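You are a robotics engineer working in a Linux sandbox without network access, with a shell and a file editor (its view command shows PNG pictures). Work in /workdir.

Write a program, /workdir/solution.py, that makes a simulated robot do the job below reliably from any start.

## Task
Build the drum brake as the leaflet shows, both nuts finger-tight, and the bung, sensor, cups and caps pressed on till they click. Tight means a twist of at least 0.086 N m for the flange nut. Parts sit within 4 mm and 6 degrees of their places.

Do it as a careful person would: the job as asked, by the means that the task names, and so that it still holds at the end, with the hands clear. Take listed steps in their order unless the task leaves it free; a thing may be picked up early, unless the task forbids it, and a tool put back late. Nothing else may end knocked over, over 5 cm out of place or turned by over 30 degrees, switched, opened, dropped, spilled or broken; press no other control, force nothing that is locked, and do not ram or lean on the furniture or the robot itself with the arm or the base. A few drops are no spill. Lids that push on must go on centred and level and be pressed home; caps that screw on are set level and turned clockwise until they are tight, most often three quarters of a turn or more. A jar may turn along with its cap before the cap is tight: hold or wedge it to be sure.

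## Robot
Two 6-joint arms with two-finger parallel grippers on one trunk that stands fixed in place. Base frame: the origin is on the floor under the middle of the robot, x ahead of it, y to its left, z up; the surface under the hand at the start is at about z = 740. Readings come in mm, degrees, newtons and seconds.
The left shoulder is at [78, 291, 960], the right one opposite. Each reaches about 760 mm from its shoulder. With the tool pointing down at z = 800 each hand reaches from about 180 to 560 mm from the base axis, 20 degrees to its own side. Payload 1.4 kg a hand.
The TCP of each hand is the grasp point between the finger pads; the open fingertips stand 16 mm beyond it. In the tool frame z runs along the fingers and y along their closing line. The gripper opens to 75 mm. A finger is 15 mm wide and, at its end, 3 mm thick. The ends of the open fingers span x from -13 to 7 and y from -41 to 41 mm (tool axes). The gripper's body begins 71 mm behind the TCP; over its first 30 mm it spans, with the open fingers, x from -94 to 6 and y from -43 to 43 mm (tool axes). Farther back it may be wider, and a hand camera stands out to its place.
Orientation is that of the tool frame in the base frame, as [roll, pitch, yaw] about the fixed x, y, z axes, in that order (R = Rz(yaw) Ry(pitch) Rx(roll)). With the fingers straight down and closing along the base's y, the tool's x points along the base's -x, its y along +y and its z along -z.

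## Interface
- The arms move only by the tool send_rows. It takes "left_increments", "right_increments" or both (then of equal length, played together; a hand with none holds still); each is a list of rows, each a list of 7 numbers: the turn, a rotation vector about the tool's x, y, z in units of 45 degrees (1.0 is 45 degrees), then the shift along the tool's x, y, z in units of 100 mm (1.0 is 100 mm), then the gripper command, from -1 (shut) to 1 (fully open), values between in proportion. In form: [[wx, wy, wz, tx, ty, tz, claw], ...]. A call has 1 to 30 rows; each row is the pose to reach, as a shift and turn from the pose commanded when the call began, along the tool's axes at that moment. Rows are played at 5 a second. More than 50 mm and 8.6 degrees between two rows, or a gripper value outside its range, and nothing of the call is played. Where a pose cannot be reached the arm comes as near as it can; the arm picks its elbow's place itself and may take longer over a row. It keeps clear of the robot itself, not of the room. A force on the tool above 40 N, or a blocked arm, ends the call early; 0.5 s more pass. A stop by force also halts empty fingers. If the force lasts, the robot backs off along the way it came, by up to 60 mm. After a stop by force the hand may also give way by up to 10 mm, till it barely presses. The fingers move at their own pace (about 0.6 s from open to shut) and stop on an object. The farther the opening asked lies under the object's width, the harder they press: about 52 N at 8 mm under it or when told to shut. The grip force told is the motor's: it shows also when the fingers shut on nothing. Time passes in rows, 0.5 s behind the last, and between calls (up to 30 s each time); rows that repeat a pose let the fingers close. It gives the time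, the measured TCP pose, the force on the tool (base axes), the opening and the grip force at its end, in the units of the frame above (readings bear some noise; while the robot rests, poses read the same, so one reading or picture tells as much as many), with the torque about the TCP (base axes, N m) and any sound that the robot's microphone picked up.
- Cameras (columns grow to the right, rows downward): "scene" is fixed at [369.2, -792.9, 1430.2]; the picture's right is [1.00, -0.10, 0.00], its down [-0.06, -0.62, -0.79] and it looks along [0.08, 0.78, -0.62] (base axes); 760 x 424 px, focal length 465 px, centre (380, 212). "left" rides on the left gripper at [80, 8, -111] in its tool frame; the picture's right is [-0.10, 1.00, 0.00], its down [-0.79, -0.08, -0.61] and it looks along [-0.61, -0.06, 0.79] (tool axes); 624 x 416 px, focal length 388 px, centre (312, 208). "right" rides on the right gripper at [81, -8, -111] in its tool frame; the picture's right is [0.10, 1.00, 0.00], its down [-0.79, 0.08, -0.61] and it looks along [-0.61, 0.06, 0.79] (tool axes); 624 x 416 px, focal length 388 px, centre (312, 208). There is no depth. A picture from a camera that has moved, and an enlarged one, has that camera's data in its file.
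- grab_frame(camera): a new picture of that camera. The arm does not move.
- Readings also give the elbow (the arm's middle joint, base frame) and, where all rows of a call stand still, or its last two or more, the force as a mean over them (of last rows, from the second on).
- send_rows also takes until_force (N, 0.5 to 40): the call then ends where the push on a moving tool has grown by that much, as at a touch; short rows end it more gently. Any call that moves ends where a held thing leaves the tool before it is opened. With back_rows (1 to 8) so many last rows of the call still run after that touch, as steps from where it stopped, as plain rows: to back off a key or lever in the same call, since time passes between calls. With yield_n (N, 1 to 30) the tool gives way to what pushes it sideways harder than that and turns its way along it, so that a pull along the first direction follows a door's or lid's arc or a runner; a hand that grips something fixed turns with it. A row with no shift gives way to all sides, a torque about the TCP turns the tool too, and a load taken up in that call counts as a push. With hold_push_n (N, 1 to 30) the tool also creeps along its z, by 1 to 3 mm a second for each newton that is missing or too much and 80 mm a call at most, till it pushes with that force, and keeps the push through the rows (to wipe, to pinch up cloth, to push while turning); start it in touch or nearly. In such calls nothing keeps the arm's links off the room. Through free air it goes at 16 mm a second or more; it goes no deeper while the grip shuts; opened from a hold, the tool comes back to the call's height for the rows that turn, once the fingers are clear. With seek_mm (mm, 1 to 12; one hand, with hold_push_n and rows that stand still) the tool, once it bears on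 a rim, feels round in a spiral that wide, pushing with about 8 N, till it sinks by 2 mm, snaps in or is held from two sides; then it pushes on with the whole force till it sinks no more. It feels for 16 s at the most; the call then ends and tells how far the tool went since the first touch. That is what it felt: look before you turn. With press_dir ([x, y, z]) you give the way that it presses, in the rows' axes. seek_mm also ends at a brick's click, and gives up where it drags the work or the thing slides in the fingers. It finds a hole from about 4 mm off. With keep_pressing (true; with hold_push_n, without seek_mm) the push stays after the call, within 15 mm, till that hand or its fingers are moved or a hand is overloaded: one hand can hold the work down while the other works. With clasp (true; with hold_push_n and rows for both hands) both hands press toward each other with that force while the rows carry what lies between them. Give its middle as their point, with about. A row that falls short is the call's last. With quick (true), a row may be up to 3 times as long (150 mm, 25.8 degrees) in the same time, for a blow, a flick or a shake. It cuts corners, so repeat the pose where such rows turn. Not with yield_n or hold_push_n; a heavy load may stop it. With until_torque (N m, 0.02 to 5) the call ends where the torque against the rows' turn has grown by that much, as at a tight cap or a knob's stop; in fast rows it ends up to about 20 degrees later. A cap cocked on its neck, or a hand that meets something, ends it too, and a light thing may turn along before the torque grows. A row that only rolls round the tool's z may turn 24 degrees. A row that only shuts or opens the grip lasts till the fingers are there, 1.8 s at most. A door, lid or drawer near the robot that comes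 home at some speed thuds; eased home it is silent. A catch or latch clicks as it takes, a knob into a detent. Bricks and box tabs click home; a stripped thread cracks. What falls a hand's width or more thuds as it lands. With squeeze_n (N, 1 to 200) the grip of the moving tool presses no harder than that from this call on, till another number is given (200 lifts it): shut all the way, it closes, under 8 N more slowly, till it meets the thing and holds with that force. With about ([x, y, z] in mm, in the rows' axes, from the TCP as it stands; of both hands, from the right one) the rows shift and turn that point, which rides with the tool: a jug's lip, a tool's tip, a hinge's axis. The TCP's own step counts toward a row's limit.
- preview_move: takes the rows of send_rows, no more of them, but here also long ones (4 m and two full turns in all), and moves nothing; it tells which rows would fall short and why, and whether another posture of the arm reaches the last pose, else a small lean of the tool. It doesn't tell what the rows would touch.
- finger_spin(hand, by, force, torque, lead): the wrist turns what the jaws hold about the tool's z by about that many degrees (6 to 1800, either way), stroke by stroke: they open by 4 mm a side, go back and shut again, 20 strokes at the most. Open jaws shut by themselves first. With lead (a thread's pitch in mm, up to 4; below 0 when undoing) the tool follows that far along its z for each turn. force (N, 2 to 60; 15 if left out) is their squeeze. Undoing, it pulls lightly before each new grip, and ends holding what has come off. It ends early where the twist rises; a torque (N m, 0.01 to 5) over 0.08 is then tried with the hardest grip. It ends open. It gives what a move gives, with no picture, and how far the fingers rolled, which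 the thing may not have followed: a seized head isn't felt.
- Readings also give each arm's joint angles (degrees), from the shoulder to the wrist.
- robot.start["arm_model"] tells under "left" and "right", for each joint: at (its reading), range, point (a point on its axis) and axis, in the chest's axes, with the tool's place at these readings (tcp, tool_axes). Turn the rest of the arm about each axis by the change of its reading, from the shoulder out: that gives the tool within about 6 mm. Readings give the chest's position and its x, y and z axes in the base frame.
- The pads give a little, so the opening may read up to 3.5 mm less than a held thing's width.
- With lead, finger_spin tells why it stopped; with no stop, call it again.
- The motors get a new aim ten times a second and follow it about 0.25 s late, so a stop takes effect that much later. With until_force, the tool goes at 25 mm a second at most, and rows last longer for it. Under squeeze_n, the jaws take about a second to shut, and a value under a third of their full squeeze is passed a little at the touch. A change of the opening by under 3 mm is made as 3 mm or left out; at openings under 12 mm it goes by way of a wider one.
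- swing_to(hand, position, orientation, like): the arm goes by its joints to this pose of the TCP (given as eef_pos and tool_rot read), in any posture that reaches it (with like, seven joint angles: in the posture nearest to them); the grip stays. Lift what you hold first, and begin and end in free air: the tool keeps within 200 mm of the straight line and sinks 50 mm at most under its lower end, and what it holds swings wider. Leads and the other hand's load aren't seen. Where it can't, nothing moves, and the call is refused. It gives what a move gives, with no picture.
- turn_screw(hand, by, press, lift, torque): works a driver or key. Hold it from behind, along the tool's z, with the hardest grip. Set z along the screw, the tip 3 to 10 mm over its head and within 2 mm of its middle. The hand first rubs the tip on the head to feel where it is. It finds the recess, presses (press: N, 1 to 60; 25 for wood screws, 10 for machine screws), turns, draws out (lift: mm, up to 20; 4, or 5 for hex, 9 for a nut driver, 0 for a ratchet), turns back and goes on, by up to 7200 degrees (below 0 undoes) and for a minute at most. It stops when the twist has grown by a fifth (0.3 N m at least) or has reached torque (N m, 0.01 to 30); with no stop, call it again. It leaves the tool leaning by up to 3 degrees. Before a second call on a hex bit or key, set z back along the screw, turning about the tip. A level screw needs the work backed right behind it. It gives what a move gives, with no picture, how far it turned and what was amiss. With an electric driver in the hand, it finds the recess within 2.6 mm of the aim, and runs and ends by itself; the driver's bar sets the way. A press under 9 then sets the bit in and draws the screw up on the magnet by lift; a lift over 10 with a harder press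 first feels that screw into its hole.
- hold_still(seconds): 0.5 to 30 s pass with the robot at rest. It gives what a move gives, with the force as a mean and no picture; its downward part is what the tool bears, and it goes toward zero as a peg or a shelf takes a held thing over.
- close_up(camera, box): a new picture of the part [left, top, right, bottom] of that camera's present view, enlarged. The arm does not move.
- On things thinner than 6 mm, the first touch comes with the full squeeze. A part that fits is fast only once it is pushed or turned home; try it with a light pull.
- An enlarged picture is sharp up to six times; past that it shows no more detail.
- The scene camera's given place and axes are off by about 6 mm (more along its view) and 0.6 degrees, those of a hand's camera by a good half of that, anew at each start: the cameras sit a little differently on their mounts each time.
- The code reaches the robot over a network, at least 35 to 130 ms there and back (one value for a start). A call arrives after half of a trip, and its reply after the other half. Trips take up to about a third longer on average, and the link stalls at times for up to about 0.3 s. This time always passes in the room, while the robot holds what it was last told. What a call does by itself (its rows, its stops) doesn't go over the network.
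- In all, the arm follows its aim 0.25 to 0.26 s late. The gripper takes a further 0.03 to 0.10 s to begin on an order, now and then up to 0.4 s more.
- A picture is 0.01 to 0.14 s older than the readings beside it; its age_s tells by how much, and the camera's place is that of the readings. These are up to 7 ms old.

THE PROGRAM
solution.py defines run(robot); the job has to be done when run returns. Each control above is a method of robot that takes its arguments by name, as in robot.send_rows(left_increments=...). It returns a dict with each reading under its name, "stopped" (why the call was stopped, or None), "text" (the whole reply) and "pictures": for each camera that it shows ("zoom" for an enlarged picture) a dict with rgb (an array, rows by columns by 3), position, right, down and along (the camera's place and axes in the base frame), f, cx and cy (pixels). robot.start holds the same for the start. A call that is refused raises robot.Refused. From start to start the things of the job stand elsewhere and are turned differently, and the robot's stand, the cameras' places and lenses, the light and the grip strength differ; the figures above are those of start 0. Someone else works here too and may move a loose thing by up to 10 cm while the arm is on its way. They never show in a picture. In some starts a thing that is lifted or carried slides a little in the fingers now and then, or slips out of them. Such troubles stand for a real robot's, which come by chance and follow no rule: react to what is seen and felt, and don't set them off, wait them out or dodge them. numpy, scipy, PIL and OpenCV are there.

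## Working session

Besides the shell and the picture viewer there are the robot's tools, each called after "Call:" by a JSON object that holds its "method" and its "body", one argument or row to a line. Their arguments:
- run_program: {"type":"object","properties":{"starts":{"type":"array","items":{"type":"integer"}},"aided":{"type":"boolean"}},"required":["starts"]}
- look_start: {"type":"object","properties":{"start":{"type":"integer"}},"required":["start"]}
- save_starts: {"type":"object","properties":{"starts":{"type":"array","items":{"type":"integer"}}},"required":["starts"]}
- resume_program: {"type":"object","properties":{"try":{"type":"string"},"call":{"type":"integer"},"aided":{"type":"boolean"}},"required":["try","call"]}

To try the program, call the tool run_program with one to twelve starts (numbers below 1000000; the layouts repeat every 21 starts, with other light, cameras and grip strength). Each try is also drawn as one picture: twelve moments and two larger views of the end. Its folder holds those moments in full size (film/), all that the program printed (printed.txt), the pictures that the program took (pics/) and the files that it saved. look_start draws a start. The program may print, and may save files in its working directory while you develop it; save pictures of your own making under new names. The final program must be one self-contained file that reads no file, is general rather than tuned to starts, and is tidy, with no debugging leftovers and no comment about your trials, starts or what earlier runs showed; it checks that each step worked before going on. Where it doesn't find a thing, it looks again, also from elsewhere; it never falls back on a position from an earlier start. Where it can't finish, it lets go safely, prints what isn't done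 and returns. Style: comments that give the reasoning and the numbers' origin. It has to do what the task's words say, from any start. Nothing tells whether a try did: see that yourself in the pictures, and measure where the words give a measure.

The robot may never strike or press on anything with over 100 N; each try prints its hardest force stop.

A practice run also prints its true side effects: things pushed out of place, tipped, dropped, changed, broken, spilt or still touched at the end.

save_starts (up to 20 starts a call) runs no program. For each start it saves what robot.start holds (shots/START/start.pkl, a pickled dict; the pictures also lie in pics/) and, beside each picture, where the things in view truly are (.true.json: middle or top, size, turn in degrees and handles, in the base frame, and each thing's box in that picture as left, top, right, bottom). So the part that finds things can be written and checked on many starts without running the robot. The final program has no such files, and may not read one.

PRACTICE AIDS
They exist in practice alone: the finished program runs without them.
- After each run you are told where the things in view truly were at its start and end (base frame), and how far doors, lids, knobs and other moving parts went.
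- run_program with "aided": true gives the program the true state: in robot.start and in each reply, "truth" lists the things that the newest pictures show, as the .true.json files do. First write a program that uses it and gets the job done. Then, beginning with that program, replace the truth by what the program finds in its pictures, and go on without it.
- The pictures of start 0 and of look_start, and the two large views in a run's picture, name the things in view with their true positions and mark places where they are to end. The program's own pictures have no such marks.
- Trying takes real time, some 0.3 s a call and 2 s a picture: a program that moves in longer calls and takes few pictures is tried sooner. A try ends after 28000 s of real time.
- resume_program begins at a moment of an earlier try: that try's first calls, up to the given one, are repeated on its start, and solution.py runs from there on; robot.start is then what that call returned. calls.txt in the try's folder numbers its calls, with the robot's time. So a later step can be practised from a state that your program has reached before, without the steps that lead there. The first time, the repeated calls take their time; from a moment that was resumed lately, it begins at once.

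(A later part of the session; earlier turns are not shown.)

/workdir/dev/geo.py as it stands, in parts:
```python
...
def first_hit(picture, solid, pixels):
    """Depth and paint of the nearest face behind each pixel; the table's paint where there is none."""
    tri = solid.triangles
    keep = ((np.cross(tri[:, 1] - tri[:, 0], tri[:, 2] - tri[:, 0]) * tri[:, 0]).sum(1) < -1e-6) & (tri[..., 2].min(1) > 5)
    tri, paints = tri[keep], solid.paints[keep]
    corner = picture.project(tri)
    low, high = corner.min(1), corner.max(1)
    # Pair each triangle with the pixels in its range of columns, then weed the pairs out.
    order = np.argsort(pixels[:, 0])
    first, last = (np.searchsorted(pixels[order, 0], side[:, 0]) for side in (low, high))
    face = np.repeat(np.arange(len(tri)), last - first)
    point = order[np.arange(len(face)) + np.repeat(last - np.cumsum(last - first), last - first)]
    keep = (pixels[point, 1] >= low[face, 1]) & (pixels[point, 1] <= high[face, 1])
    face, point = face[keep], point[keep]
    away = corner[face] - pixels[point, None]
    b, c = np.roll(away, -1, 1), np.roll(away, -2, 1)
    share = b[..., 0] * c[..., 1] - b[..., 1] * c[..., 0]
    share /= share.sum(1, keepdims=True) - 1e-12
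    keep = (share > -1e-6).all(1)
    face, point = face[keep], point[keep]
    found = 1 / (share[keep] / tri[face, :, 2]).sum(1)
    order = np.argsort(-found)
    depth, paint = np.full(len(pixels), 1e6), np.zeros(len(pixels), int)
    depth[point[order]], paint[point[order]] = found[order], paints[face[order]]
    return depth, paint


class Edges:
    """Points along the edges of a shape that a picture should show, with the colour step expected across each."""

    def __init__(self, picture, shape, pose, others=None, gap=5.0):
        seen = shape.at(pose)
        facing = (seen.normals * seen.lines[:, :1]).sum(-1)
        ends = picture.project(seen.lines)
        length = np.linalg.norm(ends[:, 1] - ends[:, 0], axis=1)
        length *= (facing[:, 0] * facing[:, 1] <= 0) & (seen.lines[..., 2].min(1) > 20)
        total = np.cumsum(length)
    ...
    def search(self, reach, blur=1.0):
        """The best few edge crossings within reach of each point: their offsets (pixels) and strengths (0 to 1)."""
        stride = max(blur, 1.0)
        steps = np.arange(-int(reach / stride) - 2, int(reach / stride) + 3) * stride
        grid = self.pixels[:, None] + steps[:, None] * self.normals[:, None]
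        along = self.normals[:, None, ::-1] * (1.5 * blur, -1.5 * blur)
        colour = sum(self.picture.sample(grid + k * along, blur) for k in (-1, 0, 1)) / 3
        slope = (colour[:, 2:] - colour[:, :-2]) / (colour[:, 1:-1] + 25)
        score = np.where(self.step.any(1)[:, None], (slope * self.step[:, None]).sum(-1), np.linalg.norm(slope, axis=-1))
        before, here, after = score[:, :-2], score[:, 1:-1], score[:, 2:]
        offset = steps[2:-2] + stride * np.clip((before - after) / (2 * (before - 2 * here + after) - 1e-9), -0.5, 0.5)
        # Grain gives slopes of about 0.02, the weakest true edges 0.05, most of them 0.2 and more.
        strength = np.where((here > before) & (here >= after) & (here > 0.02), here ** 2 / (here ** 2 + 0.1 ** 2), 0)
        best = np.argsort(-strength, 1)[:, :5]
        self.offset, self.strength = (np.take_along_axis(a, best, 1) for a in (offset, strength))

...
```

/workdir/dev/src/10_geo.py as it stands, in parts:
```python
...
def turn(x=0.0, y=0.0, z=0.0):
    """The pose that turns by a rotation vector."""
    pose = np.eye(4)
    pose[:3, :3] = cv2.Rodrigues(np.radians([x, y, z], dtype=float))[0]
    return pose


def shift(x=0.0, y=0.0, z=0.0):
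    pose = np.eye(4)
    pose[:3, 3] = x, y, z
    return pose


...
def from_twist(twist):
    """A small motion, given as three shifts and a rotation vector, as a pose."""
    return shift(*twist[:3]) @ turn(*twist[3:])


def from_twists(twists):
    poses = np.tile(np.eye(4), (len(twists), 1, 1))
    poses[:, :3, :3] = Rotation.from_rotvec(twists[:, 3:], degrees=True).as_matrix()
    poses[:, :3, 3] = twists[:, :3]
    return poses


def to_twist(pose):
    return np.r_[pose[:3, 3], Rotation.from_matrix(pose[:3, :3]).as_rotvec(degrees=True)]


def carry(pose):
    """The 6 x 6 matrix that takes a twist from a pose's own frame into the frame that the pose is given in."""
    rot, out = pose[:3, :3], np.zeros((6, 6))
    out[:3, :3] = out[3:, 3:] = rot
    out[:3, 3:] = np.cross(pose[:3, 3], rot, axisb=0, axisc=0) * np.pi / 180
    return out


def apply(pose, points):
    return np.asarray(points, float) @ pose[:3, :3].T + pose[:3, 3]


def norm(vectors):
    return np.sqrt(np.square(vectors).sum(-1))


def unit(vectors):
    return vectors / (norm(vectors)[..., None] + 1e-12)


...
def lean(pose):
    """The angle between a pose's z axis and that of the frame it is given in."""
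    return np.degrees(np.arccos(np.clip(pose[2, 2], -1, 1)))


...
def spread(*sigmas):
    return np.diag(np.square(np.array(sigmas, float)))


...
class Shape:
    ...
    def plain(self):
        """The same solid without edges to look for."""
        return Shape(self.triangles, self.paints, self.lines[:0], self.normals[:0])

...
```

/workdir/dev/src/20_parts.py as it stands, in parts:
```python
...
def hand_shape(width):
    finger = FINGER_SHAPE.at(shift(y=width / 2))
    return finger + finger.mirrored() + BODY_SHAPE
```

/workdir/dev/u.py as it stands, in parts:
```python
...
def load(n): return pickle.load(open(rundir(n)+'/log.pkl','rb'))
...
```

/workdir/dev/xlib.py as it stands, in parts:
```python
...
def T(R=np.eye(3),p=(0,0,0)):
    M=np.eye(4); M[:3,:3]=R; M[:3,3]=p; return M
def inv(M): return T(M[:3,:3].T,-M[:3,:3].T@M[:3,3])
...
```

```bash
cd /workdir/dev/src && cat > 30_vision.py <<'E'


# ---------------------------------------------------------------- seeing a shape in a picture

class Picture:
    """One picture, for things given in its camera's frame. White is the table's colour as this camera shows it."""

    def __init__(self, data, white):
        self.rgb, self.white = np.asarray(data["rgb"]), white
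        self.focal, self.centre = data["f"], np.array([data["cx"], data["cy"]]) - 0.5
        self.size = np.array(self.rgb.shape[1::-1])
        self.layers = {}

    def project(self, points):
        return points[..., :2] / np.maximum(points[..., 2:], 1.0) * self.focal + self.centre

    def rays(self, pixels):
        return np.insert((np.asarray(pixels, float) - self.centre) / self.focal, 2, 1.0, -1)

    def holds(self, pixels, margin=0):
        return ((pixels > margin) & (pixels < self.size - 1 - margin)).all(-1)

    def layer(self, key, make):
        if key not in self.layers:
            self.layers[key] = make()
        return self.layers[key]

    def smooth(self, blur):
        return self.layer(("smooth", blur), lambda: cv2.GaussianBlur(self.rgb.astype(np.float32), (0, 0), blur))

    def slopes(self, blur):
        """The colours' relative change across the blur's width, to the right and downwards."""
        return self.layer(("slopes", blur), lambda: [
            cv2.Sobel(np.log(self.smooth(blur) + 25), -1, *way, scale=blur / 4) for way in ((1, 0), (0, 1))])

    def likeness(self, paint):
        """How much each pixel looks like a paint, from 0 to 1. Shadows change the brightness far more than the hue."""
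        def make():
            if paint == "metal":
                return 1 - self.likeness("table")
            wanted = np.log(np.add(COLOURS[paint], 8) / np.add(COLOURS["table"], 8))
            miss = np.log((self.smooth(0.7) + 8) / (self.white + 8)) - wanted
            bright = miss.mean(2)
            hue = norm(miss - bright[..., None]) / (0.07 + 0.3 * norm(wanted - wanted.mean()))
            return np.exp(-0.5 * (hue ** 2 + (bright / (0.25 if paint == "table" else 0.5)) ** 2)).astype(np.float32)
        return self.layer(paint, make)

    def covered(self, shape):
        """The pixels that a shape covers."""
        mask = np.zeros(self.rgb.shape[:2], np.uint8)
        for triangle in np.clip(self.project(shape.triangles), -9000, 9000).round().astype(np.int32):
            cv2.fillConvexPoly(mask, triangle, 1)
        return mask


def sample(layer, pixels):
    """A layer's values at rows of pixels."""
    return cv2.remap(layer, pixels.astype(np.float32), None, cv2.INTER_LINEAR, borderMode=cv2.BORDER_REPLICATE)


def first_hit(picture, solid, pixels):
    """Depth and paint of the nearest face behind each pixel; the table's paint where there is none."""
    tri = solid.triangles
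    keep = ((np.cross(tri[:, 1] - tri[:, 0], tri[:, 2] - tri[:, 0]) * tri[:, 0]).sum(1) < -1e-6) & (tri[..., 2].min(1) > 5)
    tri, paints = tri[keep], solid.paints[keep]
    corner = picture.project(tri)
    low, high = corner.min(1), corner.max(1)
    # Pair each triangle with the pixels in its range of columns, then weed the pairs out.
    order = np.argsort(pixels[:, 0])
    first, last = (np.searchsorted(pixels[order, 0], side[:, 0]) for side in (low, high))
    face = np.repeat(np.arange(len(tri)), last - first)
    point = order[np.arange(len(face)) + np.repeat(last - np.cumsum(last - first), last - first)]
    keep = (pixels[point, 1] >= low[face, 1]) & (pixels[point, 1] <= high[face, 1])
    face, point = face[keep], point[keep]
    away = corner[face] - pixels[point, None]
    b, c = np.roll(away, -1, 1), np.roll(away, -2, 1)
    share = b[..., 0] * c[..., 1] - b[..., 1] * c[..., 0]
    share /= share.sum(1, keepdims=True) - 1e-12
    keep = (share > -1e-6).all(1)
    face, point = face[keep], point[keep]
    found = 1 / (share[keep] / tri[face, :, 2]).sum(1)
    order = np.argsort(-found)
    depth, paint = np.full(len(pixels), 1e6), np.zeros(len(pixels), int)
    depth[point[order]], paint[point[order]] = found[order], paints[face[order]]
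    return depth, paint


class Edges:
    """Points along the edges of a shape that a picture should show, with the colour step expected across each."""

    def __init__(self, picture, shape, pose, others=None, most=500):
        seen = shape.at(pose)
        facing = (seen.normals * seen.lines[:, :1]).sum(-1)
        ends = picture.project(seen.lines)
        length = norm(ends[:, 1] - ends[:, 0])
        length *= (facing[:, 0] * facing[:, 1] <= 0) & (seen.lines[..., 2].min(1) > 20) & picture.holds(ends, -100).any(1)
        total = np.cumsum(length)
        self.gap = max(2.0, total[-1] / most)
        marks = np.arange(self.gap / 2, total[-1], self.gap)
        line = np.searchsorted(total, marks)
        along = seen.lines[line, 1] - seen.lines[line, 0]
        points = seen.lines[line, 1] - ((total[line] - marks) / length[line])[:, None] * along
        pixels = picture.project(points)
        normals = unit(ends[line, 1] - ends[line, 0])[:, ::-1] * (1, -1)
        depth, paint = (a.reshape(3, -1) for a in first_hit(
            picture, seen if others is None else seen + others,
            np.concatenate([pixels - 1.2 * normals, pixels + 1.2 * normals, pixels])))
        keep = picture.holds(pixels, 3) & (depth[2] > points[:, 2] - 0.4)
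        if shape.paints[0] != PAINTS.index("finger"):
            keep &= (paint[:2] != PAINTS.index("finger")).all(0)
        self.picture, self.pixels, self.normals = picture, pixels[keep], normals[keep]
        self.points, self.tangents = apply(inv(pose), points[keep]), unit(along[keep]) @ pose[:3, :3]
        self.paints = paint[:2, keep].T
        self.own = np.isin(self.paints, shape.paints) & (np.abs(depth[:2] - points[:, 2]) < 4).T[keep]
        colours = np.log(PALETTE[self.paints] + 20)
        step = np.nan_to_num(colours[:, 1] - colours[:, 0])
        self.steps = unit(step) * (norm(step) > 0.6)[:, None]

    def __len__(self):
        return len(self.points)

    def search(self, reach, blur):
        """The best few edge crossings within reach of each point: their offsets (pixels) and strengths (0 to 1)."""
        strides = np.arange(-int(reach / blur) - 2, int(reach / blur) + 3) * blur
        grid = self.pixels[:, None] + strides[:, None] * self.normals[:, None]
        along = self.normals[:, None, ::-1] * (1.5 * blur, -1.5 * blur)
        colour = sum(sample(self.picture.smooth(blur), grid + k * along) for k in (-1, 0, 1)) / 3
        slope = (colour[:, 2:] - colour[:, :-2]) / (colour[:, 1:-1] + 25)
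        score = np.where(self.steps.any(1)[:, None], (slope * self.steps[:, None]).sum(-1), norm(slope))
        before, here, after = score[:, :-2], score[:, 1:-1], score[:, 2:]
        offset = strides[2:-2] + blur * np.clip((before - after) / (2 * (before - 2 * here + after) - 1e-9), -0.5, 0.5)
        # Grain gives slopes of about 0.02, the weakest true edges 0.05, most of them 0.2 and more.
        strength = np.where((here > before) & (here >= after) & (here > 0.02), here ** 2 / (here ** 2 + 0.1 ** 2), 0)
        best = np.argsort(-strength, 1)[:, :5]
        self.offset, self.strength = (np.take_along_axis(a, best, 1) for a in (offset, strength))

    def slope(self, pose):
        """How the points move across their edges, in pixels, with a twist of the pose."""
        points = apply(pose, self.points)
        pull = np.c_[self.normals, -(self.normals * points[:, :2]).sum(1) / points[:, 2]] * self.picture.focal / points[:, 2:]
        pull = pull @ pose[:3, :3]
        return np.c_[pull, np.cross(self.points, pull) * np.pi / 180]

    def match(self, pose, sigma):
        """How far each point lies from its likely crossing at this pose, and how sure that is."""
        moved = ((self.picture.project(apply(pose, self.points)) - self.pixels) * self.normals).sum(1)
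        miss = self.offset - moved[:, None]
        weight = self.strength * np.exp(-0.5 * (miss / sigma) ** 2)
        total = weight.sum(1)
        return (weight * miss).sum(1) / (total + 1e-9), total / (total + 0.15)

    def agreement(self, picture, poses, blur, count, hidden=None):
        """For each of many poses, how well so many of the points meet the edges and colours that they should."""
        chosen = np.linspace(0, len(self), min(count, len(self)), endpoint=False).astype(int)
        turned = poses[:, :3, :3].transpose(0, 2, 1).astype(np.float32)
        points = self.points[chosen].astype(np.float32) @ turned + poses[:, None, :3, 3].astype(np.float32)
        pixels = picture.project(points)
        ways = unit(picture.project(points + self.tangents[chosen].astype(np.float32) @ turned) - pixels)
        right, down = (sample(layer, pixels) for layer in picture.slopes(blur))
        across, along = right * ways[..., 1:] - down * ways[..., :1], right * ways[..., :1] + down * ways[..., 1:]
        steps = self.steps[chosen]
        score = np.where(steps.any(1), (across * steps).sum(-1), norm(across)) - 0.7 * norm(along)
        score = np.maximum(score / (np.abs(score) + 0.12), -0.2)
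        for side, sign in enumerate((-2.0, 2.0)):
            paints, own = self.paints[chosen, side], self.own[chosen, side]
            for paint in set(paints[own]) - {PAINTS.index("metal")}:
                some = own & (paints == paint)
                beside = pixels[:, some] + ways[:, some, ::-1] * (sign, -sign)
                score[:, some] += 0.5 * (sample(picture.likeness(PAINTS[paint]), beside) - 0.4)
        seen = picture.holds(pixels, 2)
        if hidden is not None:
            seen &= sample(hidden, pixels) == 0
        return (score * seen).sum(1) / np.maximum(seen.sum(1), 0.8 * len(chosen))


@dataclass
class Fit:
    pose: np.ndarray
    information: np.ndarray   # about a twist of the pose, from this picture alone
    quality: float            # the share of the edges that were found
    length: float             # of the edges in view, in pixels


# Fixed draws from a normal distribution, to try out the poses that an estimate leaves open.
DRAWS = np.random.default_rng(0).standard_normal((1500, 6))


def fit_shape(picture, shape, pose, cov, others=None):
    """Fits a shape's edges to a picture, starting from a pose with a covariance. None if it is out of sight."""
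    prior, stiffness = pose, np.linalg.inv(cov)
    edges = Edges(picture, shape, pose, others)
    if len(edges) < 12:
        return None
    slope = edges.slope(pose)
    doubt = np.sqrt((slope @ cov * slope).sum(1).mean())
    # Where neighbouring edges could be mistaken for each other, first try many poses, in ever finer rounds.
    best, root, scale = np.zeros((1, 6)), np.linalg.cholesky(cov), 1.4
    while doubt * scale > 2:
        tries = best[np.arange(len(DRAWS)) % len(best)] + scale * DRAWS
        blur = float(np.clip(np.round(doubt * scale / 6), 1, 4))
        score = edges.agreement(picture, prior @ from_twists(tries @ root.T), blur, 70) - 0.004 * (tries ** 2).sum(1)
        best, scale = tries[np.argsort(-score)[:6]], scale / 3
        pose = prior @ from_twist(root @ best[0])
    for reach in (5, 3):
        if reach == 3 or pose is not prior:
            edges = Edges(picture, shape, pose, others)
        if len(edges) < 12:
            return None
        edges.search(1.5 * reach, 1.0)
        for sigma in np.geomspace(reach / 2, 0.9, 5):
            (miss, weight), slope = edges.match(pose, sigma), edges.slope(pose)
            # Points that lie closer than 16 pixels share their errors.
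            weight = weight * min(edges.gap / 16, 1) / sigma ** 2
            information = slope.T @ (slope * weight[:, None])
            pose = pose @ from_twist(np.linalg.solve(
                information + stiffness, slope.T @ (weight * miss) - stiffness @ to_twist(inv(prior) @ pose)))
    return Fit(pose, information, edges.match(pose, 1.0)[1].mean(), len(edges) * edges.gap)


@lru_cache(maxsize=None)
def outline_from(kind, way):
    """A kind's edges as they show from a direction in its own frame."""
    along = -unit(np.array(way, float))
    right = unit(np.cross(along, (0.6, 0.8, 0.01)))
    pose = shift(z=400)
    pose[:3, :3] = right, np.cross(along, right), along
    return Edges(Picture(dict(rgb=np.zeros((416, 624, 3), np.uint8), f=600.0, cx=312, cy=208), None), kind.shape, pose, most=200)


def propose(picture, camera, kind, rest, wanted, hidden, most=3):
    """The likeliest poses of a part that rests like so on some level, over the wanted pixels: (score, pose)."""
    corners = apply(rest, kind.shape.corners)
    size, middle = norm(corners[:, :2]).max(), corners[:, 2].mean()
    pixel = (camera[2, 3] - middle) / picture.focal
    # Only where its colour shows, in steps that shift its edges by no more than the blur's width.
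    window = (int(14 / pixel) | 1,) * 2
    near = (cv2.blur(picture.likeness(kind.paint) * (hidden == 0), window) > 0.2) & wanted
    blur = 4 if kind is PLATE else 2 if size > 20 else 1
    stride = blur + 1
    rays = picture.rays(np.argwhere(near[::stride, ::stride])[:, ::-1] * stride) @ camera[:3, :3].T
    rays = rays[rays[:, 2] < -0.5]
    places = camera[:3, 3] + rays * (middle - camera[2, 3]) / rays[:, 2:]
    if not len(places):
        return []
    period = 360 if lean(rest) > 1 else 360 / kind.symmetry if kind.symmetry else 1
    yaws = np.linspace(0, period, int(np.ceil(np.radians(period) * size / pixel / (2 * stride))), endpoint=False)
    turned = np.array([turn(z=yaw) @ rest for yaw in yaws])
    place, yaw = np.divmod(np.arange(len(places) * len(yaws)), len(yaws))
    # A few points weed out most poses; the rest get more.
    for count, share in ((10, 0.05), (60, 1.0)):
        poses = turned[yaw]
        poses[:, :2, 3] += places[place, :2]
        ways = np.round(2.5 * unit(((camera[:3, 3] - poses[:, :3, 3])[:, None] @ poses[:, :3, :3])[:, 0])).astype(int)
        keys, score = ways @ (100, 10, 1), np.zeros(len(poses))
        for key in np.unique(keys):
            group = np.flatnonzero(keys == key)
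            edges = outline_from(kind, tuple(ways[group[0]]))
            for some in np.array_split(group, len(group) * count // 50000 + 1):
                score[some] = edges.agreement(picture, inv(camera) @ poses[some], blur, count, hidden)
        best = np.argsort(-score)[:int(len(score) * share) + 300]
        place, yaw, poses, score = place[best], yaw[best], poses[best], score[best]
    found = []
    while len(score) and len(found) < most and score[0] > 0.2:
        found.append((score[0], poses[0]))
        apart = norm(poses[:, :2, 3] - poses[0, :2, 3]) > min(size, 15)
        poses, score = poses[apart], score[apart]
    return found
E
cat > 40_arm.py <<'E'


# ---------------------------------------------------------------- what is believed, and how surely

class Belief:
    """One Kalman filter for the errors of both arms and of all things, which keep their estimates themselves."""

    def __init__(self):
        self.cov, self.members = np.zeros((0, 0)), []

    def join(self, member, cov):
        """Takes a member in and tells its rows."""
        self.members.append(member)
        self.cov = block_diag(self.cov, cov)
        return slice(len(self.cov) - len(cov), len(self.cov))

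    def widen(self, rows, slope):
        """A slope by some rows as one by all of them."""
        full = np.zeros((len(slope), len(self.cov)))
        full[:, rows] = slope
        return full

    def learn(self, slope, step, before, after):
        """Passes on that a quantity with this slope has moved by a step, and its covariance from before to after."""
        gain = np.linalg.solve(before, slope @ self.cov).T
        for member in self.members:
            member.correct(gain[member.rows] @ step)
        self.cov -= gain @ (before - after) @ gain.T
        self.cov = (self.cov + self.cov.T) / 2

    def tie(self, rows, slope, noise):
        """From now on these rows' error is what the slope makes of the present errors, plus noise."""
        self.cov[rows] = slope @ self.cov
        self.cov[:, rows] = self.cov @ slope.T
        self.cov[rows, rows] += noise


# ---------------------------------------------------------------- the arms
# The links' sizes come from robot.start["arm_model"] and from readings at many poses. Each arm turns about an upright
# axis; shoulder, elbow and wrist pitch work in that plane; then the wrist leans sideways and rolls.

AXES = dict(left=np.array([60.0, 300.0, 960.0]), right=np.array([60.0, -300.0, 960.0]))
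UPPER_ARM, FOREARM, WRIST_LINK, SHOULDER_OUT = 264.0, 252.3, 74.0, 20.0
WRIST_TO_TOOL = turn(y=180) @ shift(44.3, 0, 166.3)
STRETCH = 508.0          # from shoulder to wrist; a straighter elbow no longer follows well
ROW_SHIFT, ROW_TURN = 42.0, 7.5   # a little under what one row may do
# The first joint's link trails its motor by this much, as pictures of the plate showed, and the others' by less.
BACKLASH = np.array([0.14, 0.04, 0.0, 0.0, 0.0, 0.0])


def stance_of(side, pose):
    """A tool pose as the arm's azimuth, its wrist's distance out from and up from the shoulder, tilt, lean and roll."""
    wrist = pose @ inv(WRIST_TO_TOOL)
    x, y, z = wrist[:3, 3] - AXES[side]
    azimuth = np.degrees(np.arctan2(y, x))
    rot = turn(z=-azimuth) @ wrist
    tilt = -np.arctan2(rot[0, 2], rot[2, 2])
    return np.array([azimuth, np.hypot(x, y) - SHOULDER_OUT - WRIST_LINK * np.sin(tilt), z + WRIST_LINK * np.cos(tilt),
                     *np.degrees([tilt, np.arcsin(-rot[1, 2]), np.arctan2(rot[1, 0], rot[1, 1])])])


def pose_of(side, stance):
    azimuth, out, up, tilt, sideways, roll = stance
    return (shift(*AXES[side]) @ turn(z=azimuth) @ shift(SHOULDER_OUT + out, 0, up) @ turn(y=-tilt)
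            @ shift(z=-WRIST_LINK) @ turn(x=sideways) @ turn(z=roll) @ WRIST_TO_TOOL)


def joints_of(stance):
    azimuth, out, up, tilt, sideways, roll = stance
    bend = np.arccos(np.clip((out ** 2 + up ** 2 - UPPER_ARM ** 2 - FOREARM ** 2) / (2 * UPPER_ARM * FOREARM), -1, 0.9995))
    shoulder = np.arctan2(out, up) - np.arctan2(FOREARM * np.sin(bend), UPPER_ARM + FOREARM * np.cos(bend))
    shoulder, bend = np.degrees([shoulder, bend])
    return np.array([azimuth, shoulder, bend, 180 - tilt - shoulder - bend, sideways, roll])


def stance_at(joints):
    azimuth, shoulder, bend, pitch, sideways, roll = joints
    angles, links = np.radians([shoulder, shoulder + bend]), np.array([UPPER_ARM, FOREARM])
    return np.array([azimuth, links @ np.sin(angles), links @ np.cos(angles), 180 - shoulder - bend - pitch, sideways, roll])


def between(first, last, step=ROW_SHIFT):
    """Poses along the straight way from one pose to another."""
    way, spin = last[:3, 3] - first[:3, 3], to_twist(inv(first) @ last)[3:]
    count = int(max(norm(way) / step, norm(spin) / ROW_TURN)) + 1
    return [shift(*way * share) @ first @ turn(*spin * share) for share in np.arange(1, count + 1) / count]


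class Arm:
    """One arm. Its true joints are the readings plus slowly changing offsets plus the play of the moment."""

    def __init__(self, robot, side, belief):
        self.robot, self.side, self.belief = robot, side, belief
        self.offset, self.play, self.bend = np.zeros(6), np.zeros(6), np.eye(4)
        # The task tells of 2 to 6 degrees at the hand; pictures of the plate put nearly all of it in the wrist.
        self.rows = belief.join(self, spread(0.5, 0.6, 0.8, 2.5, 2.5, 3, 0.1, 0.05, 0.05, 0.05, 0.05, 0.05, 1.5, 1, 2, 0.3, 0.3, 0.3))
        self.read(robot.start)
        self.command, self.claw, self.load = self.reading, 1.0, None
        data = robot.start["pictures"][side]
        camera = shift(*data["position"])
        camera[:3, :3] = Rotation.from_matrix(np.c_[data["right"], data["down"], data["along"]]).as_matrix()
        self.mount = inv(self.reading) @ camera
        self.white = np.array(COLOURS["table"], float)

    def correct(self, change):
        self.offset, self.play = self.offset + change[:6], self.play + change[6:12]
        self.bend = self.bend @ from_twist(change[12:])

    def read(self, reply):
        self.reading = shift(*reply[self.side + "_eef_pos"])
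        self.reading[:3, :3] = Rotation.from_euler("xyz", reply[self.side + "_tool_rot"], degrees=True).as_matrix()
        self.joints = joints_of(stance_of(self.side, self.reading))
        self.width, self.force = reply[self.side + "_width"], np.array(reply[self.side + "_force"])

    def follow(self, reply):
        """Takes a reply's readings in. Whatever has moved is less sure than before."""
        before, was = self.joints, self.reading
        self.read(reply)
        moved, far = self.joints - before, norm(self.reading[:3, 3] - was[:3, 3])
        far += 3 * norm(to_twist(inv(was) @ self.reading)[3:])
        kept = np.exp(-far / 6)
        self.play = np.clip(self.play * np.where(BACKLASH > 0, 1, kept) - moved * (BACKLASH > 0),
                            -np.maximum(BACKLASH, np.abs(self.play)), np.maximum(BACKLASH, np.abs(self.play)))
        noise = block_diag(spread(0.03, 0.05, 0.05, 0.1, 0.1, 0.1) * far / 200,
                           spread(0.05, 0.03, 0.04, 0.08, 0.08, 0.1) * (1 - kept ** 2), np.zeros((6, 6)))
        self.belief.tie(self.rows, self.belief.widen(self.rows, np.diag([1] * 6 + [kept] * 6 + [1] * 6)), noise)

    def tool_at(self, joints):
        return pose_of(self.side, stance_at(joints + self.offset + self.play)) @ self.bend

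    @property
    def tool(self):
        """The tool's true pose, as far as it is known."""
        return self.tool_at(self.joints)

    @property
    def camera(self):
        return self.tool @ self.mount

    def slope(self):
        """How the tool's true pose changes with the filter's errors."""
        back = inv(self.tool)
        by_joint = np.array([to_twist(back @ self.tool_at(self.joints + step)) / 0.01 for step in 0.01 * np.eye(6)]).T
        return self.belief.widen(self.rows, np.c_[by_joint, by_joint, np.eye(6)])

    def stance_for(self, goal):
        """The stance that will be read when the tool truly is at the goal; longer than the arm if that is too far."""
        stance = stance_of(self.side, goal @ inv(self.bend))
        joints = joints_of(stance)
        return stance + stance_at(joints - self.offset) - stance_at(joints)

    def strain(self, goal):
        """How awkward a true pose is for the arm: small in the middle of its ranges, infinite beyond them."""
        stance = self.stance_for(goal)
        _, _, bend, pitch, sideways, roll = joints_of(stance)
        stretch = norm(stance[1:3])
        # The wrist pitches to 88 degrees from a line that is 14 degrees off the forearm's, and rolls to 118.
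        if stretch > STRETCH or bend > 140 or abs(pitch - 14) > 82 or abs(sideways) > 70 or abs(roll) > 112:
            return np.inf
        return (max(stretch - 470, 0) / 25) ** 2 + (roll / 90) ** 2 + (sideways / 40) ** 2

    def send(self, commands, **options):
        """Plays commanded poses. Tells the last reply, with "stopped" set if a row was out of reach, too."""
        for first in range(0, len(commands), 30):
            steps = [to_twist(inv(self.command) @ pose) for pose in commands[first:first + 30]]
            rows = [[float(value) for value in (*step[3:] / 45, *step[:3] / 100, self.claw)] for step in steps]
            reply = self.robot.send_rows(**{self.side + "_increments": rows}, **options)
            self.follow(reply)
            if not reply["stopped"] and "out of reach" in reply["text"]:
                reply["stopped"] = "out of reach"
            # After a stop, or after creeping to a force, the robot's aim is about where the tool is.
            self.command = self.reading if reply["stopped"] or "hold_push_n" in options else commands[first:first + 30][-1]
            if reply["stopped"]:
                break
        return reply

    def open_to(self, width, **options):
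        self.claw = float(np.clip(width / 37.5 - 1, -1, 1))
        return self.send([self.command] * 2, **options)

    def glide(self, goal, step=ROW_SHIFT, **options):
        """Goes straight to a true pose, as a step from the present aim, so that the present sag is made up for."""
        joints = joints_of(self.stance_for(goal))
        way = joints - self.joints - self.play
        joints = self.joints + way + (BACKLASH * np.sign(way) + self.play) * np.minimum(np.abs(way) / 0.05, 1) * (BACKLASH > 0)
        wanted = pose_of(self.side, stance_at(joints))
        aim = shift(*(wanted[:3, 3] - self.reading[:3, 3])) @ self.command
        aim[:3, :3] = wanted[:3, :3] @ self.reading[:3, :3].T @ self.command[:3, :3]
        return self.send(between(self.command, aim, step), **options)

    def travel(self, goal, clear=FLOOR + 55):
        """Goes up, over and down to a true pose, with the hand and its load above the given height on the way over."""
        body = np.r_[hand_shape(75).corners, apply(self.load.pose, self.load.kind.shape.corners) if self.load else np.zeros((0, 3))]

        def raised(stance):
            stance = stance + (0, 0, max(clear - apply(pose_of(self.side, stance), body)[:, 2].min(), 0), 0, 0, 0)
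            stance[1] = min(stance[1], np.sqrt(max(STRETCH ** 2 - stance[2] ** 2, 0)))
            return stance

        def drawn_in(stance):
            return stance - (0, max(norm(pose_of(self.side, stance)[:2, 3] - AXES[self.side][:2]) - 550, 0), 0, 0, 0, 0)

        first, last = stance_of(self.side, self.command), self.stance_for(goal)
        corners = [raised(first), raised(last)]
        # The leaflet stands behind the plate: a wide swing keeps well inside of it.
        if abs(first[0] - last[0]) > 8:
            corners[1:1] = [drawn_in(stance) for stance in corners]
        way = [raised(a + (b - a) * share) for a, b in zip(corners, corners[1:])
               for share in np.linspace(0, 1, 2 + int(np.abs((b - a) / (3, 36, 36, 5, 6, 6)).max()))]
        commands = [self.command]
        # Repeated poses keep the arm, which follows a quarter of a second late, from cutting the two corners.
        for stance in way[:1] + way + way[-1:] + [last]:
            commands += between(commands[-1], pose_of(self.side, stance))
        return self.send(commands[1:])

    def picture(self, box=None):
        reply = (self.robot.grab_frame(camera=self.side) if box is None
                 else self.robot.close_up(camera=self.side, box=[float(edge) for edge in box]))
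        return Picture(next(iter(reply["pictures"].values())), self.white)

    def hand(self):
        """The hand as its camera sees it."""
        return hand_shape(round(self.width, 1)).at(inv(self.mount))

    def calibrate(self, picture):
        """Finds the camera's true place from the open fingers, and its colour cast from the table."""
        seen = inv(self.mount)
        cov = carry(self.mount) @ spread(3, 3, 3, 0.35, 0.35, 0.35) @ carry(self.mount).T
        fit = fit_shape(picture, hand_shape(round(self.width, 1)), seen, cov)
        if fit and fit.quality > 0.5:
            self.mount = inv(fit.pose)
        colours = picture.rgb[picture.covered(self.hand()) == 0]
        bright = colours.sum(1, dtype=int)
        self.white = picture.white = np.median(colours[bright > 0.8 * np.percentile(bright, 90)], 0)
        return fit
E
cat > ../build.py <<'E'
"""build.py [tail.py]  -> solution.py (src/*.py + optional dev tail)"""
import glob,sys
text=''.join(open(f).read() for f in sorted(glob.glob('/workdir/dev/src/*.py')))
open('/workdir/dev/sol.py','w').write(text)
if len(sys.argv)>1:
    if sys.argv[1]!='final':
        for t in sys.argv[1:]: text+='\n\n'+open('/workdir/dev/'+t).read()
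    open('/workdir/solution.py','w').write(text)
print(len(text.split('\n')),'lines')
E
cd .. && python3 build.py && python3 - <<'E'
import time; t=time.time()
from sol import *
import pickle,u
print('import',time.time()-t)
np.set_printoptions(suppress=True,precision=2,linewidth=200)
import xlib
class R: pass
for s in range(20):
    r=R(); r.start=pickle.load(open(f'../shots/{s}/start.pkl','rb')); b=Belief(); out=[]
    for h in('left','right'):
        a=Arm(r,h,b); m0=a.mount; t=time.time(); f=a.calibrate(Picture(r.start['pictures'][h],None))
        out.append('%.2f %s %s %.2fs'%(f.quality,to_twist(inv(m0)@a.mount),a.white,time.time()-t))
    print(s,*out)
print(a.joints,r.start['right_joint angles'],np.abs(a.tool-a.reading).max())
for k in [PLATE,TRAY]+STEPS: print(k.name,len(k.shape.triangles),len(k.shape.cloud),len(k.shape.corners))
E
```

```text
895 lines
import 0.4272124767303467Traceback (most recent call last):
  File "<stdin>", line 11, in <module>
  File "/workdir/dev/sol.py", line 888, in calibrate
    fit = fit_shape(picture, hand_shape(round(self.width, 1)), seen, cov)
  File "/workdir/dev/sol.py", line 593, in fit_shape
    score = edges.agreement(picture, prior @ from_twists(tries @ root.T), blur, 70) - 0.004 * (tries ** 2).sum(1)
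            ~~~~~~~~~~~~~~~^^^^^^^^^^^^^^^^^^^^^^^^^^^^^^^^^^^^^^^^^^^^^^^^^^^^^^^^
  File "/workdir/dev/sol.py", line 561, in agreement
    score[:, some] += 0.5 * (sample(picture.likeness(PAINTS[paint]), beside) - 0.4)
                                    ~~~~~~~~~~~~~~~~^^^^^^^^^^^^^^^
  File "/workdir/dev/sol.py", line 438, in likeness
    return self.layer(paint, make)
           ~~~~~~~~~~^^^^^^^^^^^^^
  File "/workdir/dev/sol.py", line 417, in layer
    self.layers[key] = make()
                       ~~~~^^
  File "/workdir/dev/sol.py", line 434, in make
    miss = np.log((self.smooth(0.7) + 8) / (self.white + 8)) - wanted
                                            ~~~~~~~~~~~^~~
TypeError: unsupported operand type(s) for +: 'NoneType' and 'int'
```

```bash
cd /workdir/dev && python3 - <<'E'
p='src/40_arm.py'; s=open(p).read()
old=s[s.index('        seen = inv(self.mount)\n'):]
new='''        colours = picture.rgb[picture.covered(self.hand()) == 0]
        bright = colours.sum(1, dtype=int)
        self.white = picture.white = np.median(colours[bright > 0.8 * np.percentile(bright, 90)], 0)
        cov = carry(self.mount) @ spread(3, 3, 3, 0.35, 0.35, 0.35) @ carry(self.mount).T
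        fit = fit_shape(picture, hand_shape(round(self.width, 1)), inv(self.mount), cov)
        if fit and fit.quality > 0.5:
            self.mount = inv(fit.pose)
        return fit
'''
open(p,'w').write(s.replace(old,new))
E
python3 build.py && cat > t1.py <<'E'
import time; t=time.time()
from sol import *
import pickle,u
np.set_printoptions(suppress=True,precision=2,linewidth=200)
class R: pass
for s in range(20):
    r=R(); r.start=pickle.load(open(f'../shots/{s}/start.pkl','rb')); b=Belief(); out=[]
    for h in('left','right'):
        a=Arm(r,h,b); m0=a.mount; t=time.time(); f=a.calibrate(Picture(r.start['pictures'][h],None))
        out.append('%.2f %s %s %.2fs'%(f.quality,to_twist(inv(m0)@a.mount),a.white,time.time()-t))
    print(s,*out)
print(a.joints,r.start['right_joint angles'],np.abs(a.tool-a.reading).max())
for k in [PLATE,TRAY]+STEPS: print(k.name,len(k.shape.triangles),len(k.shape.cloud),len(k.shape.corners))
E
python3 t1.py
```

```text
894 lines
0 0.76 [ 4.47 -2.34 -3.55  0.31 -0.29  0.11] [226. 214. 178.] 0.11s 0.73 [-1.05 -4.2  -0.69  0.37  0.4   0.06] [208. 206. 173.] 0.09s
1 0.72 [ 0.77 -0.53  9.15  0.43 -0.35 -0.12] [230. 228. 200.] 0.09s 0.69 [ 1.64 -3.62 10.9   0.05 -0.3   0.57] [195. 184. 157.] 0.09s
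2 0.72 [-3.08  1.31  2.63 -0.09 -0.57  0.22] [181. 181. 163.] 0.10s 0.74 [-4.05 -1.19  0.15  0.12  0.48  0.25] [177. 179. 162.] 0.10s
3 0.69 [ 7.17  1.29  2.78  0.04 -0.41  0.03] [209. 200. 167.] 0.10s 0.66 [ 2.29 -0.27  0.44 -0.36  0.21  0.34] [228. 206. 165.] 0.09s
4 0.72 [-2.23 -0.07  4.2  -0.25 -0.14  0.23] [225. 217. 185.] 0.10s 0.76 [-2.45 -2.09  0.45  0.49  0.16  0.14] [199. 202. 175.] 0.10s
5 0.73 [ 2.48 -2.17  2.4   0.37 -0.24 -0.22] [179. 171. 147.] 0.09s 0.76 [-1.51 -3.22  3.07  0.2   0.61  0.03] [166. 159. 133.] 0.09s
6 0.70 [ 2.5   0.9   2.59 -0.22 -0.71 -0.12] [151. 149. 132.] 0.09s 0.74 [-2.95  2.34 -3.41  0.52  0.05 -0.31] [180. 182. 166.] 0.09s
7 0.77 [ 1.85 -2.84 -3.21  0.37 -0.02  0.15] [224. 208. 178.] 0.09s 0.75 [-3.64 -3.77 -0.8   0.13  0.24 -0.12] [169. 161. 137.] 0.09s
8 0.72 [-0.76 -4.51  3.66  0.24 -0.05 -0.24] [179. 184. 166.] 0.09s 0.73 [ 3.11 -4.3  -1.    0.29  0.33  0.24] [176. 179. 157.] 0.09s
9 0.71 [-2.31 -3.38  3.32  0.19 -0.58  0.14] [196. 193. 166.] 0.09s 0.72 [-2.86 -1.36  7.23  0.05  0.22 -0.03] [204. 191. 158.] 0.09s
10 0.66 [ 1.41  3.38  1.36 -0.03 -0.53  0.12] [185. 175. 145.] 0.09s 0.56 [ 2.04 -0.48 -1.85 -0.02  0.22  0.24] [199. 189. 157.] 0.09s
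11 0.76 [ 2.49 -1.33  5.88  0.33 -0.17  0.11] [206. 206. 192.] 0.09s 0.74 [-1.45 -0.03 -1.3  -0.05  0.31  0.  ] [190. 180. 158.] 0.09s
12 0.72 [-0.16 -2.31  0.46  0.04 -0.02 -0.11] [246. 243. 216.] 0.10s 0.74 [-0.81 -0.35 -2.09  0.21  0.33 -0.31] [231. 224. 193.] 0.10s
13 0.75 [ 1.95 -1.97  2.72  0.35 -0.38 -0.09] [245. 239. 204.] 0.09s 0.74 [-3.42 -1.09  8.37  0.27  0.34 -0.13] [185. 190. 160.] 0.10s
14 0.72 [-0.59 -4.16 -2.38  0.36 -0.43  0.31] [198. 194. 177.] 0.10s 0.72 [-2.14 -0.62 -1.71  0.12  0.64  0.18] [205. 207. 189.] 0.10s
15 0.73 [ 1.76  1.43  1.93  0.18 -0.46 -0.08] [212. 218. 188.] 0.10s 0.76 [0.84 0.39 3.07 0.16 0.64 0.09] [207. 208. 177.] 0.10s
16 0.73 [-2.27  0.6  -2.75 -0.15 -0.27 -0.17] [205. 194. 168.] 0.09s 0.72 [ 2.13 -8.8  -7.7   0.59  0.59  0.18] [178. 168. 146.] 0.10s
17 0.72 [-1.32 -2.72  4.2   0.14 -0.85 -0.21] [218. 203. 172.] 0.09s 0.75 [-3.39 -2.14 -0.21  0.26  0.56 -0.47] [180. 172. 144.] 0.10s
18 0.61 [-0.71 -1.8   4.43 -0.05 -0.64  0.33] [188. 183. 159.] 0.10s 0.62 [-2.53 -1.73  2.    0.1   0.7   0.05] [169. 157. 131.] 0.10s
19 0.70 [ 3.18  0.54  4.04 -0.29 -0.52 -0.27] [215. 219. 199.] 0.10s 0.69 [-2.67 -1.46 -3.22  0.27  0.46  0.13] [173. 160. 134.] 0.10s
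[ 25.74   6.7   82.65  90.39   0.32 -25.54] [25.8, 6.6, 0.0, 96.5, 76.7, 89.7, 25.6] 1.1368683772161603e-13
backing plate 2304 17456 170
tray 488 18191 12
sensor 432 590 120
bung 288 316 96
anchor block 296 1350 40
wheel cylinder 924 2424 186
leading shoe 994 9742 112
trailing shoe 994 9721 112
cover plate 300 1004 40
flange nut 276 323 60
hold-down spring 144 384 48
spring cup 512 429 64
pawl 428 731 49
handbrake lever 426 1162 55
strut 268 1451 56
red spring 472 1098 74
blue spring 464 858 74
pivot cap 192 206 72
```

```bash
cd /workdir/dev && cat > src/50_scene.py <<'E'


# ---------------------------------------------------------------- the things on the table

class Thing:
    """One thing. Its pose is in the base frame, or in the tool's frame while a hand holds it."""

    def __init__(self, belief, kind, pose, cov):
        self.belief, self.kind, self.pose = belief, kind, pose
        self.holder = self.seat = None
        self.rows = belief.join(self, cov)

    def correct(self, change):
        self.pose = self.pose @ from_twist(change)

    @property
    def place(self):
        return self.holder.tool @ self.pose if self.holder else self.pose

    @property
    def middle(self):
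        return apply(self.place, self.kind.shape.corners.mean(0))

    def slope(self):
        """How its place changes with the filter's errors."""
        own = self.belief.widen(self.rows, np.eye(6))
        return own + carry(inv(self.pose)) @ self.holder.slope() if self.holder else own

    def doubt(self, *sigmas):
        """Allows for its having moved."""
        self.belief.cov[self.rows, self.rows] += spread(*sigmas)


class Scene:
    """Finds the things and keeps track of them."""

    def __init__(self, robot):
        self.belief, self.things, self.plate = Belief(), [], None
        self.arms = [Arm(robot, side, self.belief) for side in AXES]
        for arm in self.arms:
            arm.calibrate(Picture(robot.start["pictures"][arm.side], None))

    def add(self, kind, pose, cov):
        self.things.append(Thing(self.belief, kind, pose, cov))
        return self.things[-1]

    def around(self, arm, middle, size, but=None):
        """All that may hide, or lie behind, something at this place, in the camera's frame."""
        back, shape = inv(arm.camera), arm.hand()
        aim = apply(back, middle)
        for thing in self.things:
            other = apply(back, thing.middle)
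            reach = size / norm(aim) + norm(thing.kind.shape.corners).max() / norm(other)
            if thing is not but and norm(unit(other) - unit(aim)) < 1.2 * reach:
                shape += thing.kind.shape.plain().at(back @ thing.place)
        return shape

    def measure(self, arm, picture, thing, least=0.4):
        """Fits a thing to a picture and, if it is there, learns from that. Tells the fit, or None if it is out of sight."""
        pose, size = inv(arm.camera) @ thing.place, norm(thing.kind.shape.corners - thing.kind.shape.corners.mean(0)).mean()
        slope = thing.slope() - carry(inv(thing.place) @ arm.tool) @ arm.slope()
        # The model and the picture's blur put an outline off by a little, which tells most on the distance.
        ray = pose[:3, 3] @ pose[:3, :3]
        blurred = 0.06 + 0.2 * norm(ray) / picture.focal
        noise = spread(*[0.08] * 3, *[0.1 + np.degrees(blurred / size)] * 3)
        noise[:3, :3] += np.outer(ray, ray) * (blurred / size) ** 2
        before = slope @ self.belief.cov @ slope.T + noise
        fit = fit_shape(picture, thing.kind.shape, pose, before, self.around(arm, thing.middle, 1.3 * size, thing))
        if fit and fit.quality > least:
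            self.belief.learn(slope, to_twist(inv(pose) @ fit.pose), before, np.linalg.inv(np.linalg.inv(before) + fit.information))
        return fit

    def viewpoint(self, arm, point, distance, tilt=-15, sideways=0, roll=0):
        """A pose from which the camera sees a point just beyond the fingertips, as steeply as the arm can."""
        ahead = apply(arm.mount, distance * unit(np.array([0, -0.3, 1])))
        x, y, _ = point - AXES[arm.side]
        for tilt in range(tilt, 56, 5):
            goal = (shift(*point) @ turn(z=np.degrees(np.arctan2(y, x))) @ turn(y=-tilt) @ turn(x=sideways)
                    @ turn(z=roll) @ turn(y=180) @ shift(*-ahead))
            if arm.strain(goal) < 3:
                return goal
        return None

    def park(self, arm):
        """Draws an arm back to its own side, clear of the other one and of the table."""
        x, y, _ = AXES[arm.side]
        arm.travel(shift(x + 230, 1.25 * y, TABLE + 190) @ turn(z=0.06 * y) @ turn(y=180))
E
cat > rec.py <<'E'
import pickle as _pk, time as _time
class Rec:
    """dev only: records every reply"""
    def __init__(s,robot):
        s.robot=robot; s.start=robot.start; s.Refused=robot.Refused; s.n=0; s.f=open('rec.pkl','wb'); s.put('start',{},robot.start)
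    def put(s,name,kw,r):
        r=dict(r)
        if r.get('pictures'): r['pictures']={k:dict(p,rgb=cv2.imencode('.png',p['rgb'])[1].tobytes()) for k,p in r['pictures'].items()}
        _pk.dump((name,kw,r),s.f); s.f.flush()
    def __getattr__(s,name):
        def call(**kw):
            r=getattr(s.robot,name)(**kw); s.n+=1; s.last=r; s.put(name,kw,r); return r
        return call
E
cat > s1.py <<'E'
def run(robot):
    robot=Rec(robot); sc=Scene(robot)
    sc.park(sc.arms[1])
    for arm,sg in zip(sc.arms,(1,-1)):
        views=[((520,20),330,0,0,0),((533,36),260,-10,0,50*sg),((533,36),260,15,15*sg,-40*sg),((400,20+40*sg),280,-15,0,0)]
        views+=[((x,20+250*sg),290,-15,0,0) for x in(345,430,515,600,685,760)]
        for (x,y),d,t,s,r in views:
            g=sc.viewpoint(arm,np.array([x,y,TABLE+10.]),d,t,s,r)
            rep=arm.travel(g)
            if rep['stopped']: print(rep['stopped'])
            arm.picture()
            if d in(280,290):
                for box in([0,0,330,220],[294,0,624,220]): arm.picture(box)
        sc.park(arm)
E
python3 build.py rec.py s1.py && python3 - <<'E'
from sol import *
import pickle
np.set_printoptions(suppress=True,precision=1,linewidth=200)
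class R:
    def send_rows(s,**kw):
        (k,rows),=kw.items(); h=k.split('_')[0]; a=sc.arms[h=='right']; r=rows[-1]
        P=a.command@shift(*np.array(r[3:6])*100)@turn(*np.array(r[:3])*45); print('   rows',len(rows),end='')
        return {'stopped':None,'text':'',h+'_eef_pos':P[:3,3],h+'_tool_rot':Rotation.from_matrix(P[:3,:3]).as_euler('xyz',degrees=True),h+'_width':75,h+'_force':[0,0,0]}
r=R(); r.start=pickle.load(open('../shots/0/start.pkl','rb')); sc=Scene(r)
for arm,sg in zip(sc.arms,(1,-1)):
        views=[((520,20),330,0,0,0),((533,36),260,-10,0,50*sg),((533,36),260,15,15*sg,-40*sg),((400,20+40*sg),280,-15,0,0)]
        views+=[((x,20+250*sg),290,-15,0,0) for x in(345,430,515,600,685,760)]
        for (x,y),d,t,s,ro in views:
            g=sc.viewpoint(arm,np.array([x,y,TABLE+10.]),d,t,s,ro); arm.travel(g); print(g[:3,3],stance_of(arm.side,g),arm.joints)
        sc.park(arm); print(arm.tool[:3,3],arm.joints)
E
```

```text
1012 lines
   rows 9[463.6  54.8 938.2] [-31.3 454.1 222.5  10.   -0.   -0. ] [-31.3  52.5  23.3  94.2  -0.   -0. ]
   rows 12[496.7  47.5 876. ] [-26.1 450.4 155.5  15.   -0.8  47. ] [-26.1  48.8  45.3  70.9  -0.8  47. ]
   rows 21[482.8  28.9 871.4] [-40.7 469.7 140.7  11.7  17.7 -28.3] [-40.7  55.5  36.5  76.3  17.7 -28.3]
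   rows 13[386.8  67.5 900.1] [-35.4 425.4 180.4  -0.   -0.    0.2] [-35.4  41.2  53.   85.8   0.    0.2]
   rows 18[368.1 266.5 908.8] [ -6.2 394.9 169.4 -15.   -0.    0.2] [-6.2 34.  67.4 93.7 -0.   0.2]
   rows 6[425.3 269.3 910.4] [ -4.8 411.7 185.9  -5.   -0.    0.1] [-4.8 37.4 57.9 89.6 -0.   0.1]
   rows 6[482.6 271.  907.2] [ -3.9 426.8 190.4   5.    0.    0.1] [-3.9 41.4 50.3 83.3  0.   0.1]
   rows 6[540.8 272.2 899.2] [ -3.3 442.2 182.7  15.    0.    0.1] [-3.3 46.  44.1 74.9  0.   0.1]
   rows 6[600.8 272.9 886.6] [ -2.9 460.1 163.1  25.    0.1   0.1] [-2.9 51.9 38.  65.1  0.1  0.1]
   rows 6[653.4 273.5 869.9] [ -2.6 472.5 132.2  35.    0.1   0.1] [-2.6 56.6 36.3 52.   0.1  0.1]
   rows 23[290.2 374.4 929.8] [18.1  4.2 97.9 77.9  0.  -0.1]
   rows 14[454.2 -30.3 934.8] [ 34.4 438.2 218.3  15.    0.1   0.4] [34.4 45.4 37.  82.5  0.1  0.4]
   rows 12[488.2  10.7 874.4] [ 32.1 454.5 149.9  20.    1.1 -46.9] [ 32.1  50.2  44.1  65.7   1.1 -46.9]
   rows 21[475.3  31.1 871.5] [ 46.5 478.1 138.   16.8 -18.5  29. ] [ 46.5  58.8  30.9  73.5 -18.5  29. ]
   rows 14[389.8 -30.6 903.1] [ 39.3 450.2 183.4  -0.   -0.    0.2] [39.3 48.6 39.4 92.   0.   0.2]
   rows 17[ 369.4 -226.2  911.6] [ 13.5 403.  172.3 -15.   -0.1   0.3] [13.5 35.8 63.8 95.4 -0.1  0.3]
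   rows 6[ 426.6 -232.8  913.4] [ 10.4 417.8 188.9  -5.   -0.    0.3] [10.4 39.  54.8 91.3 -0.   0.3]
   rows 6[ 483.5 -237.   910.3] [  8.5 431.4 193.5   5.    0.    0.3] [ 8.5 42.7 47.4 84.9  0.   0.3]
   rows 6[ 541.2 -239.7  902.2] [  7.1 445.6 185.8  15.    0.1   0.2] [ 7.1 47.1 41.5 76.4  0.1  0.2]
   rows 6[ 600.7 -241.5  889.6] [  6.2 462.4 166.1  25.    0.1   0.2] [ 6.2 52.8 35.8 66.5  0.1  0.2]
   rows 6[ 652.7 -242.8  872.7] [  5.5 473.9 134.9  35.    0.1   0.2] [ 5.5 57.1 34.7 53.1  0.1  0.2]
   rows 25[ 290.2 -374.4  929.8] [-18.1   4.2  97.9  77.9  -0.    0.1]
```

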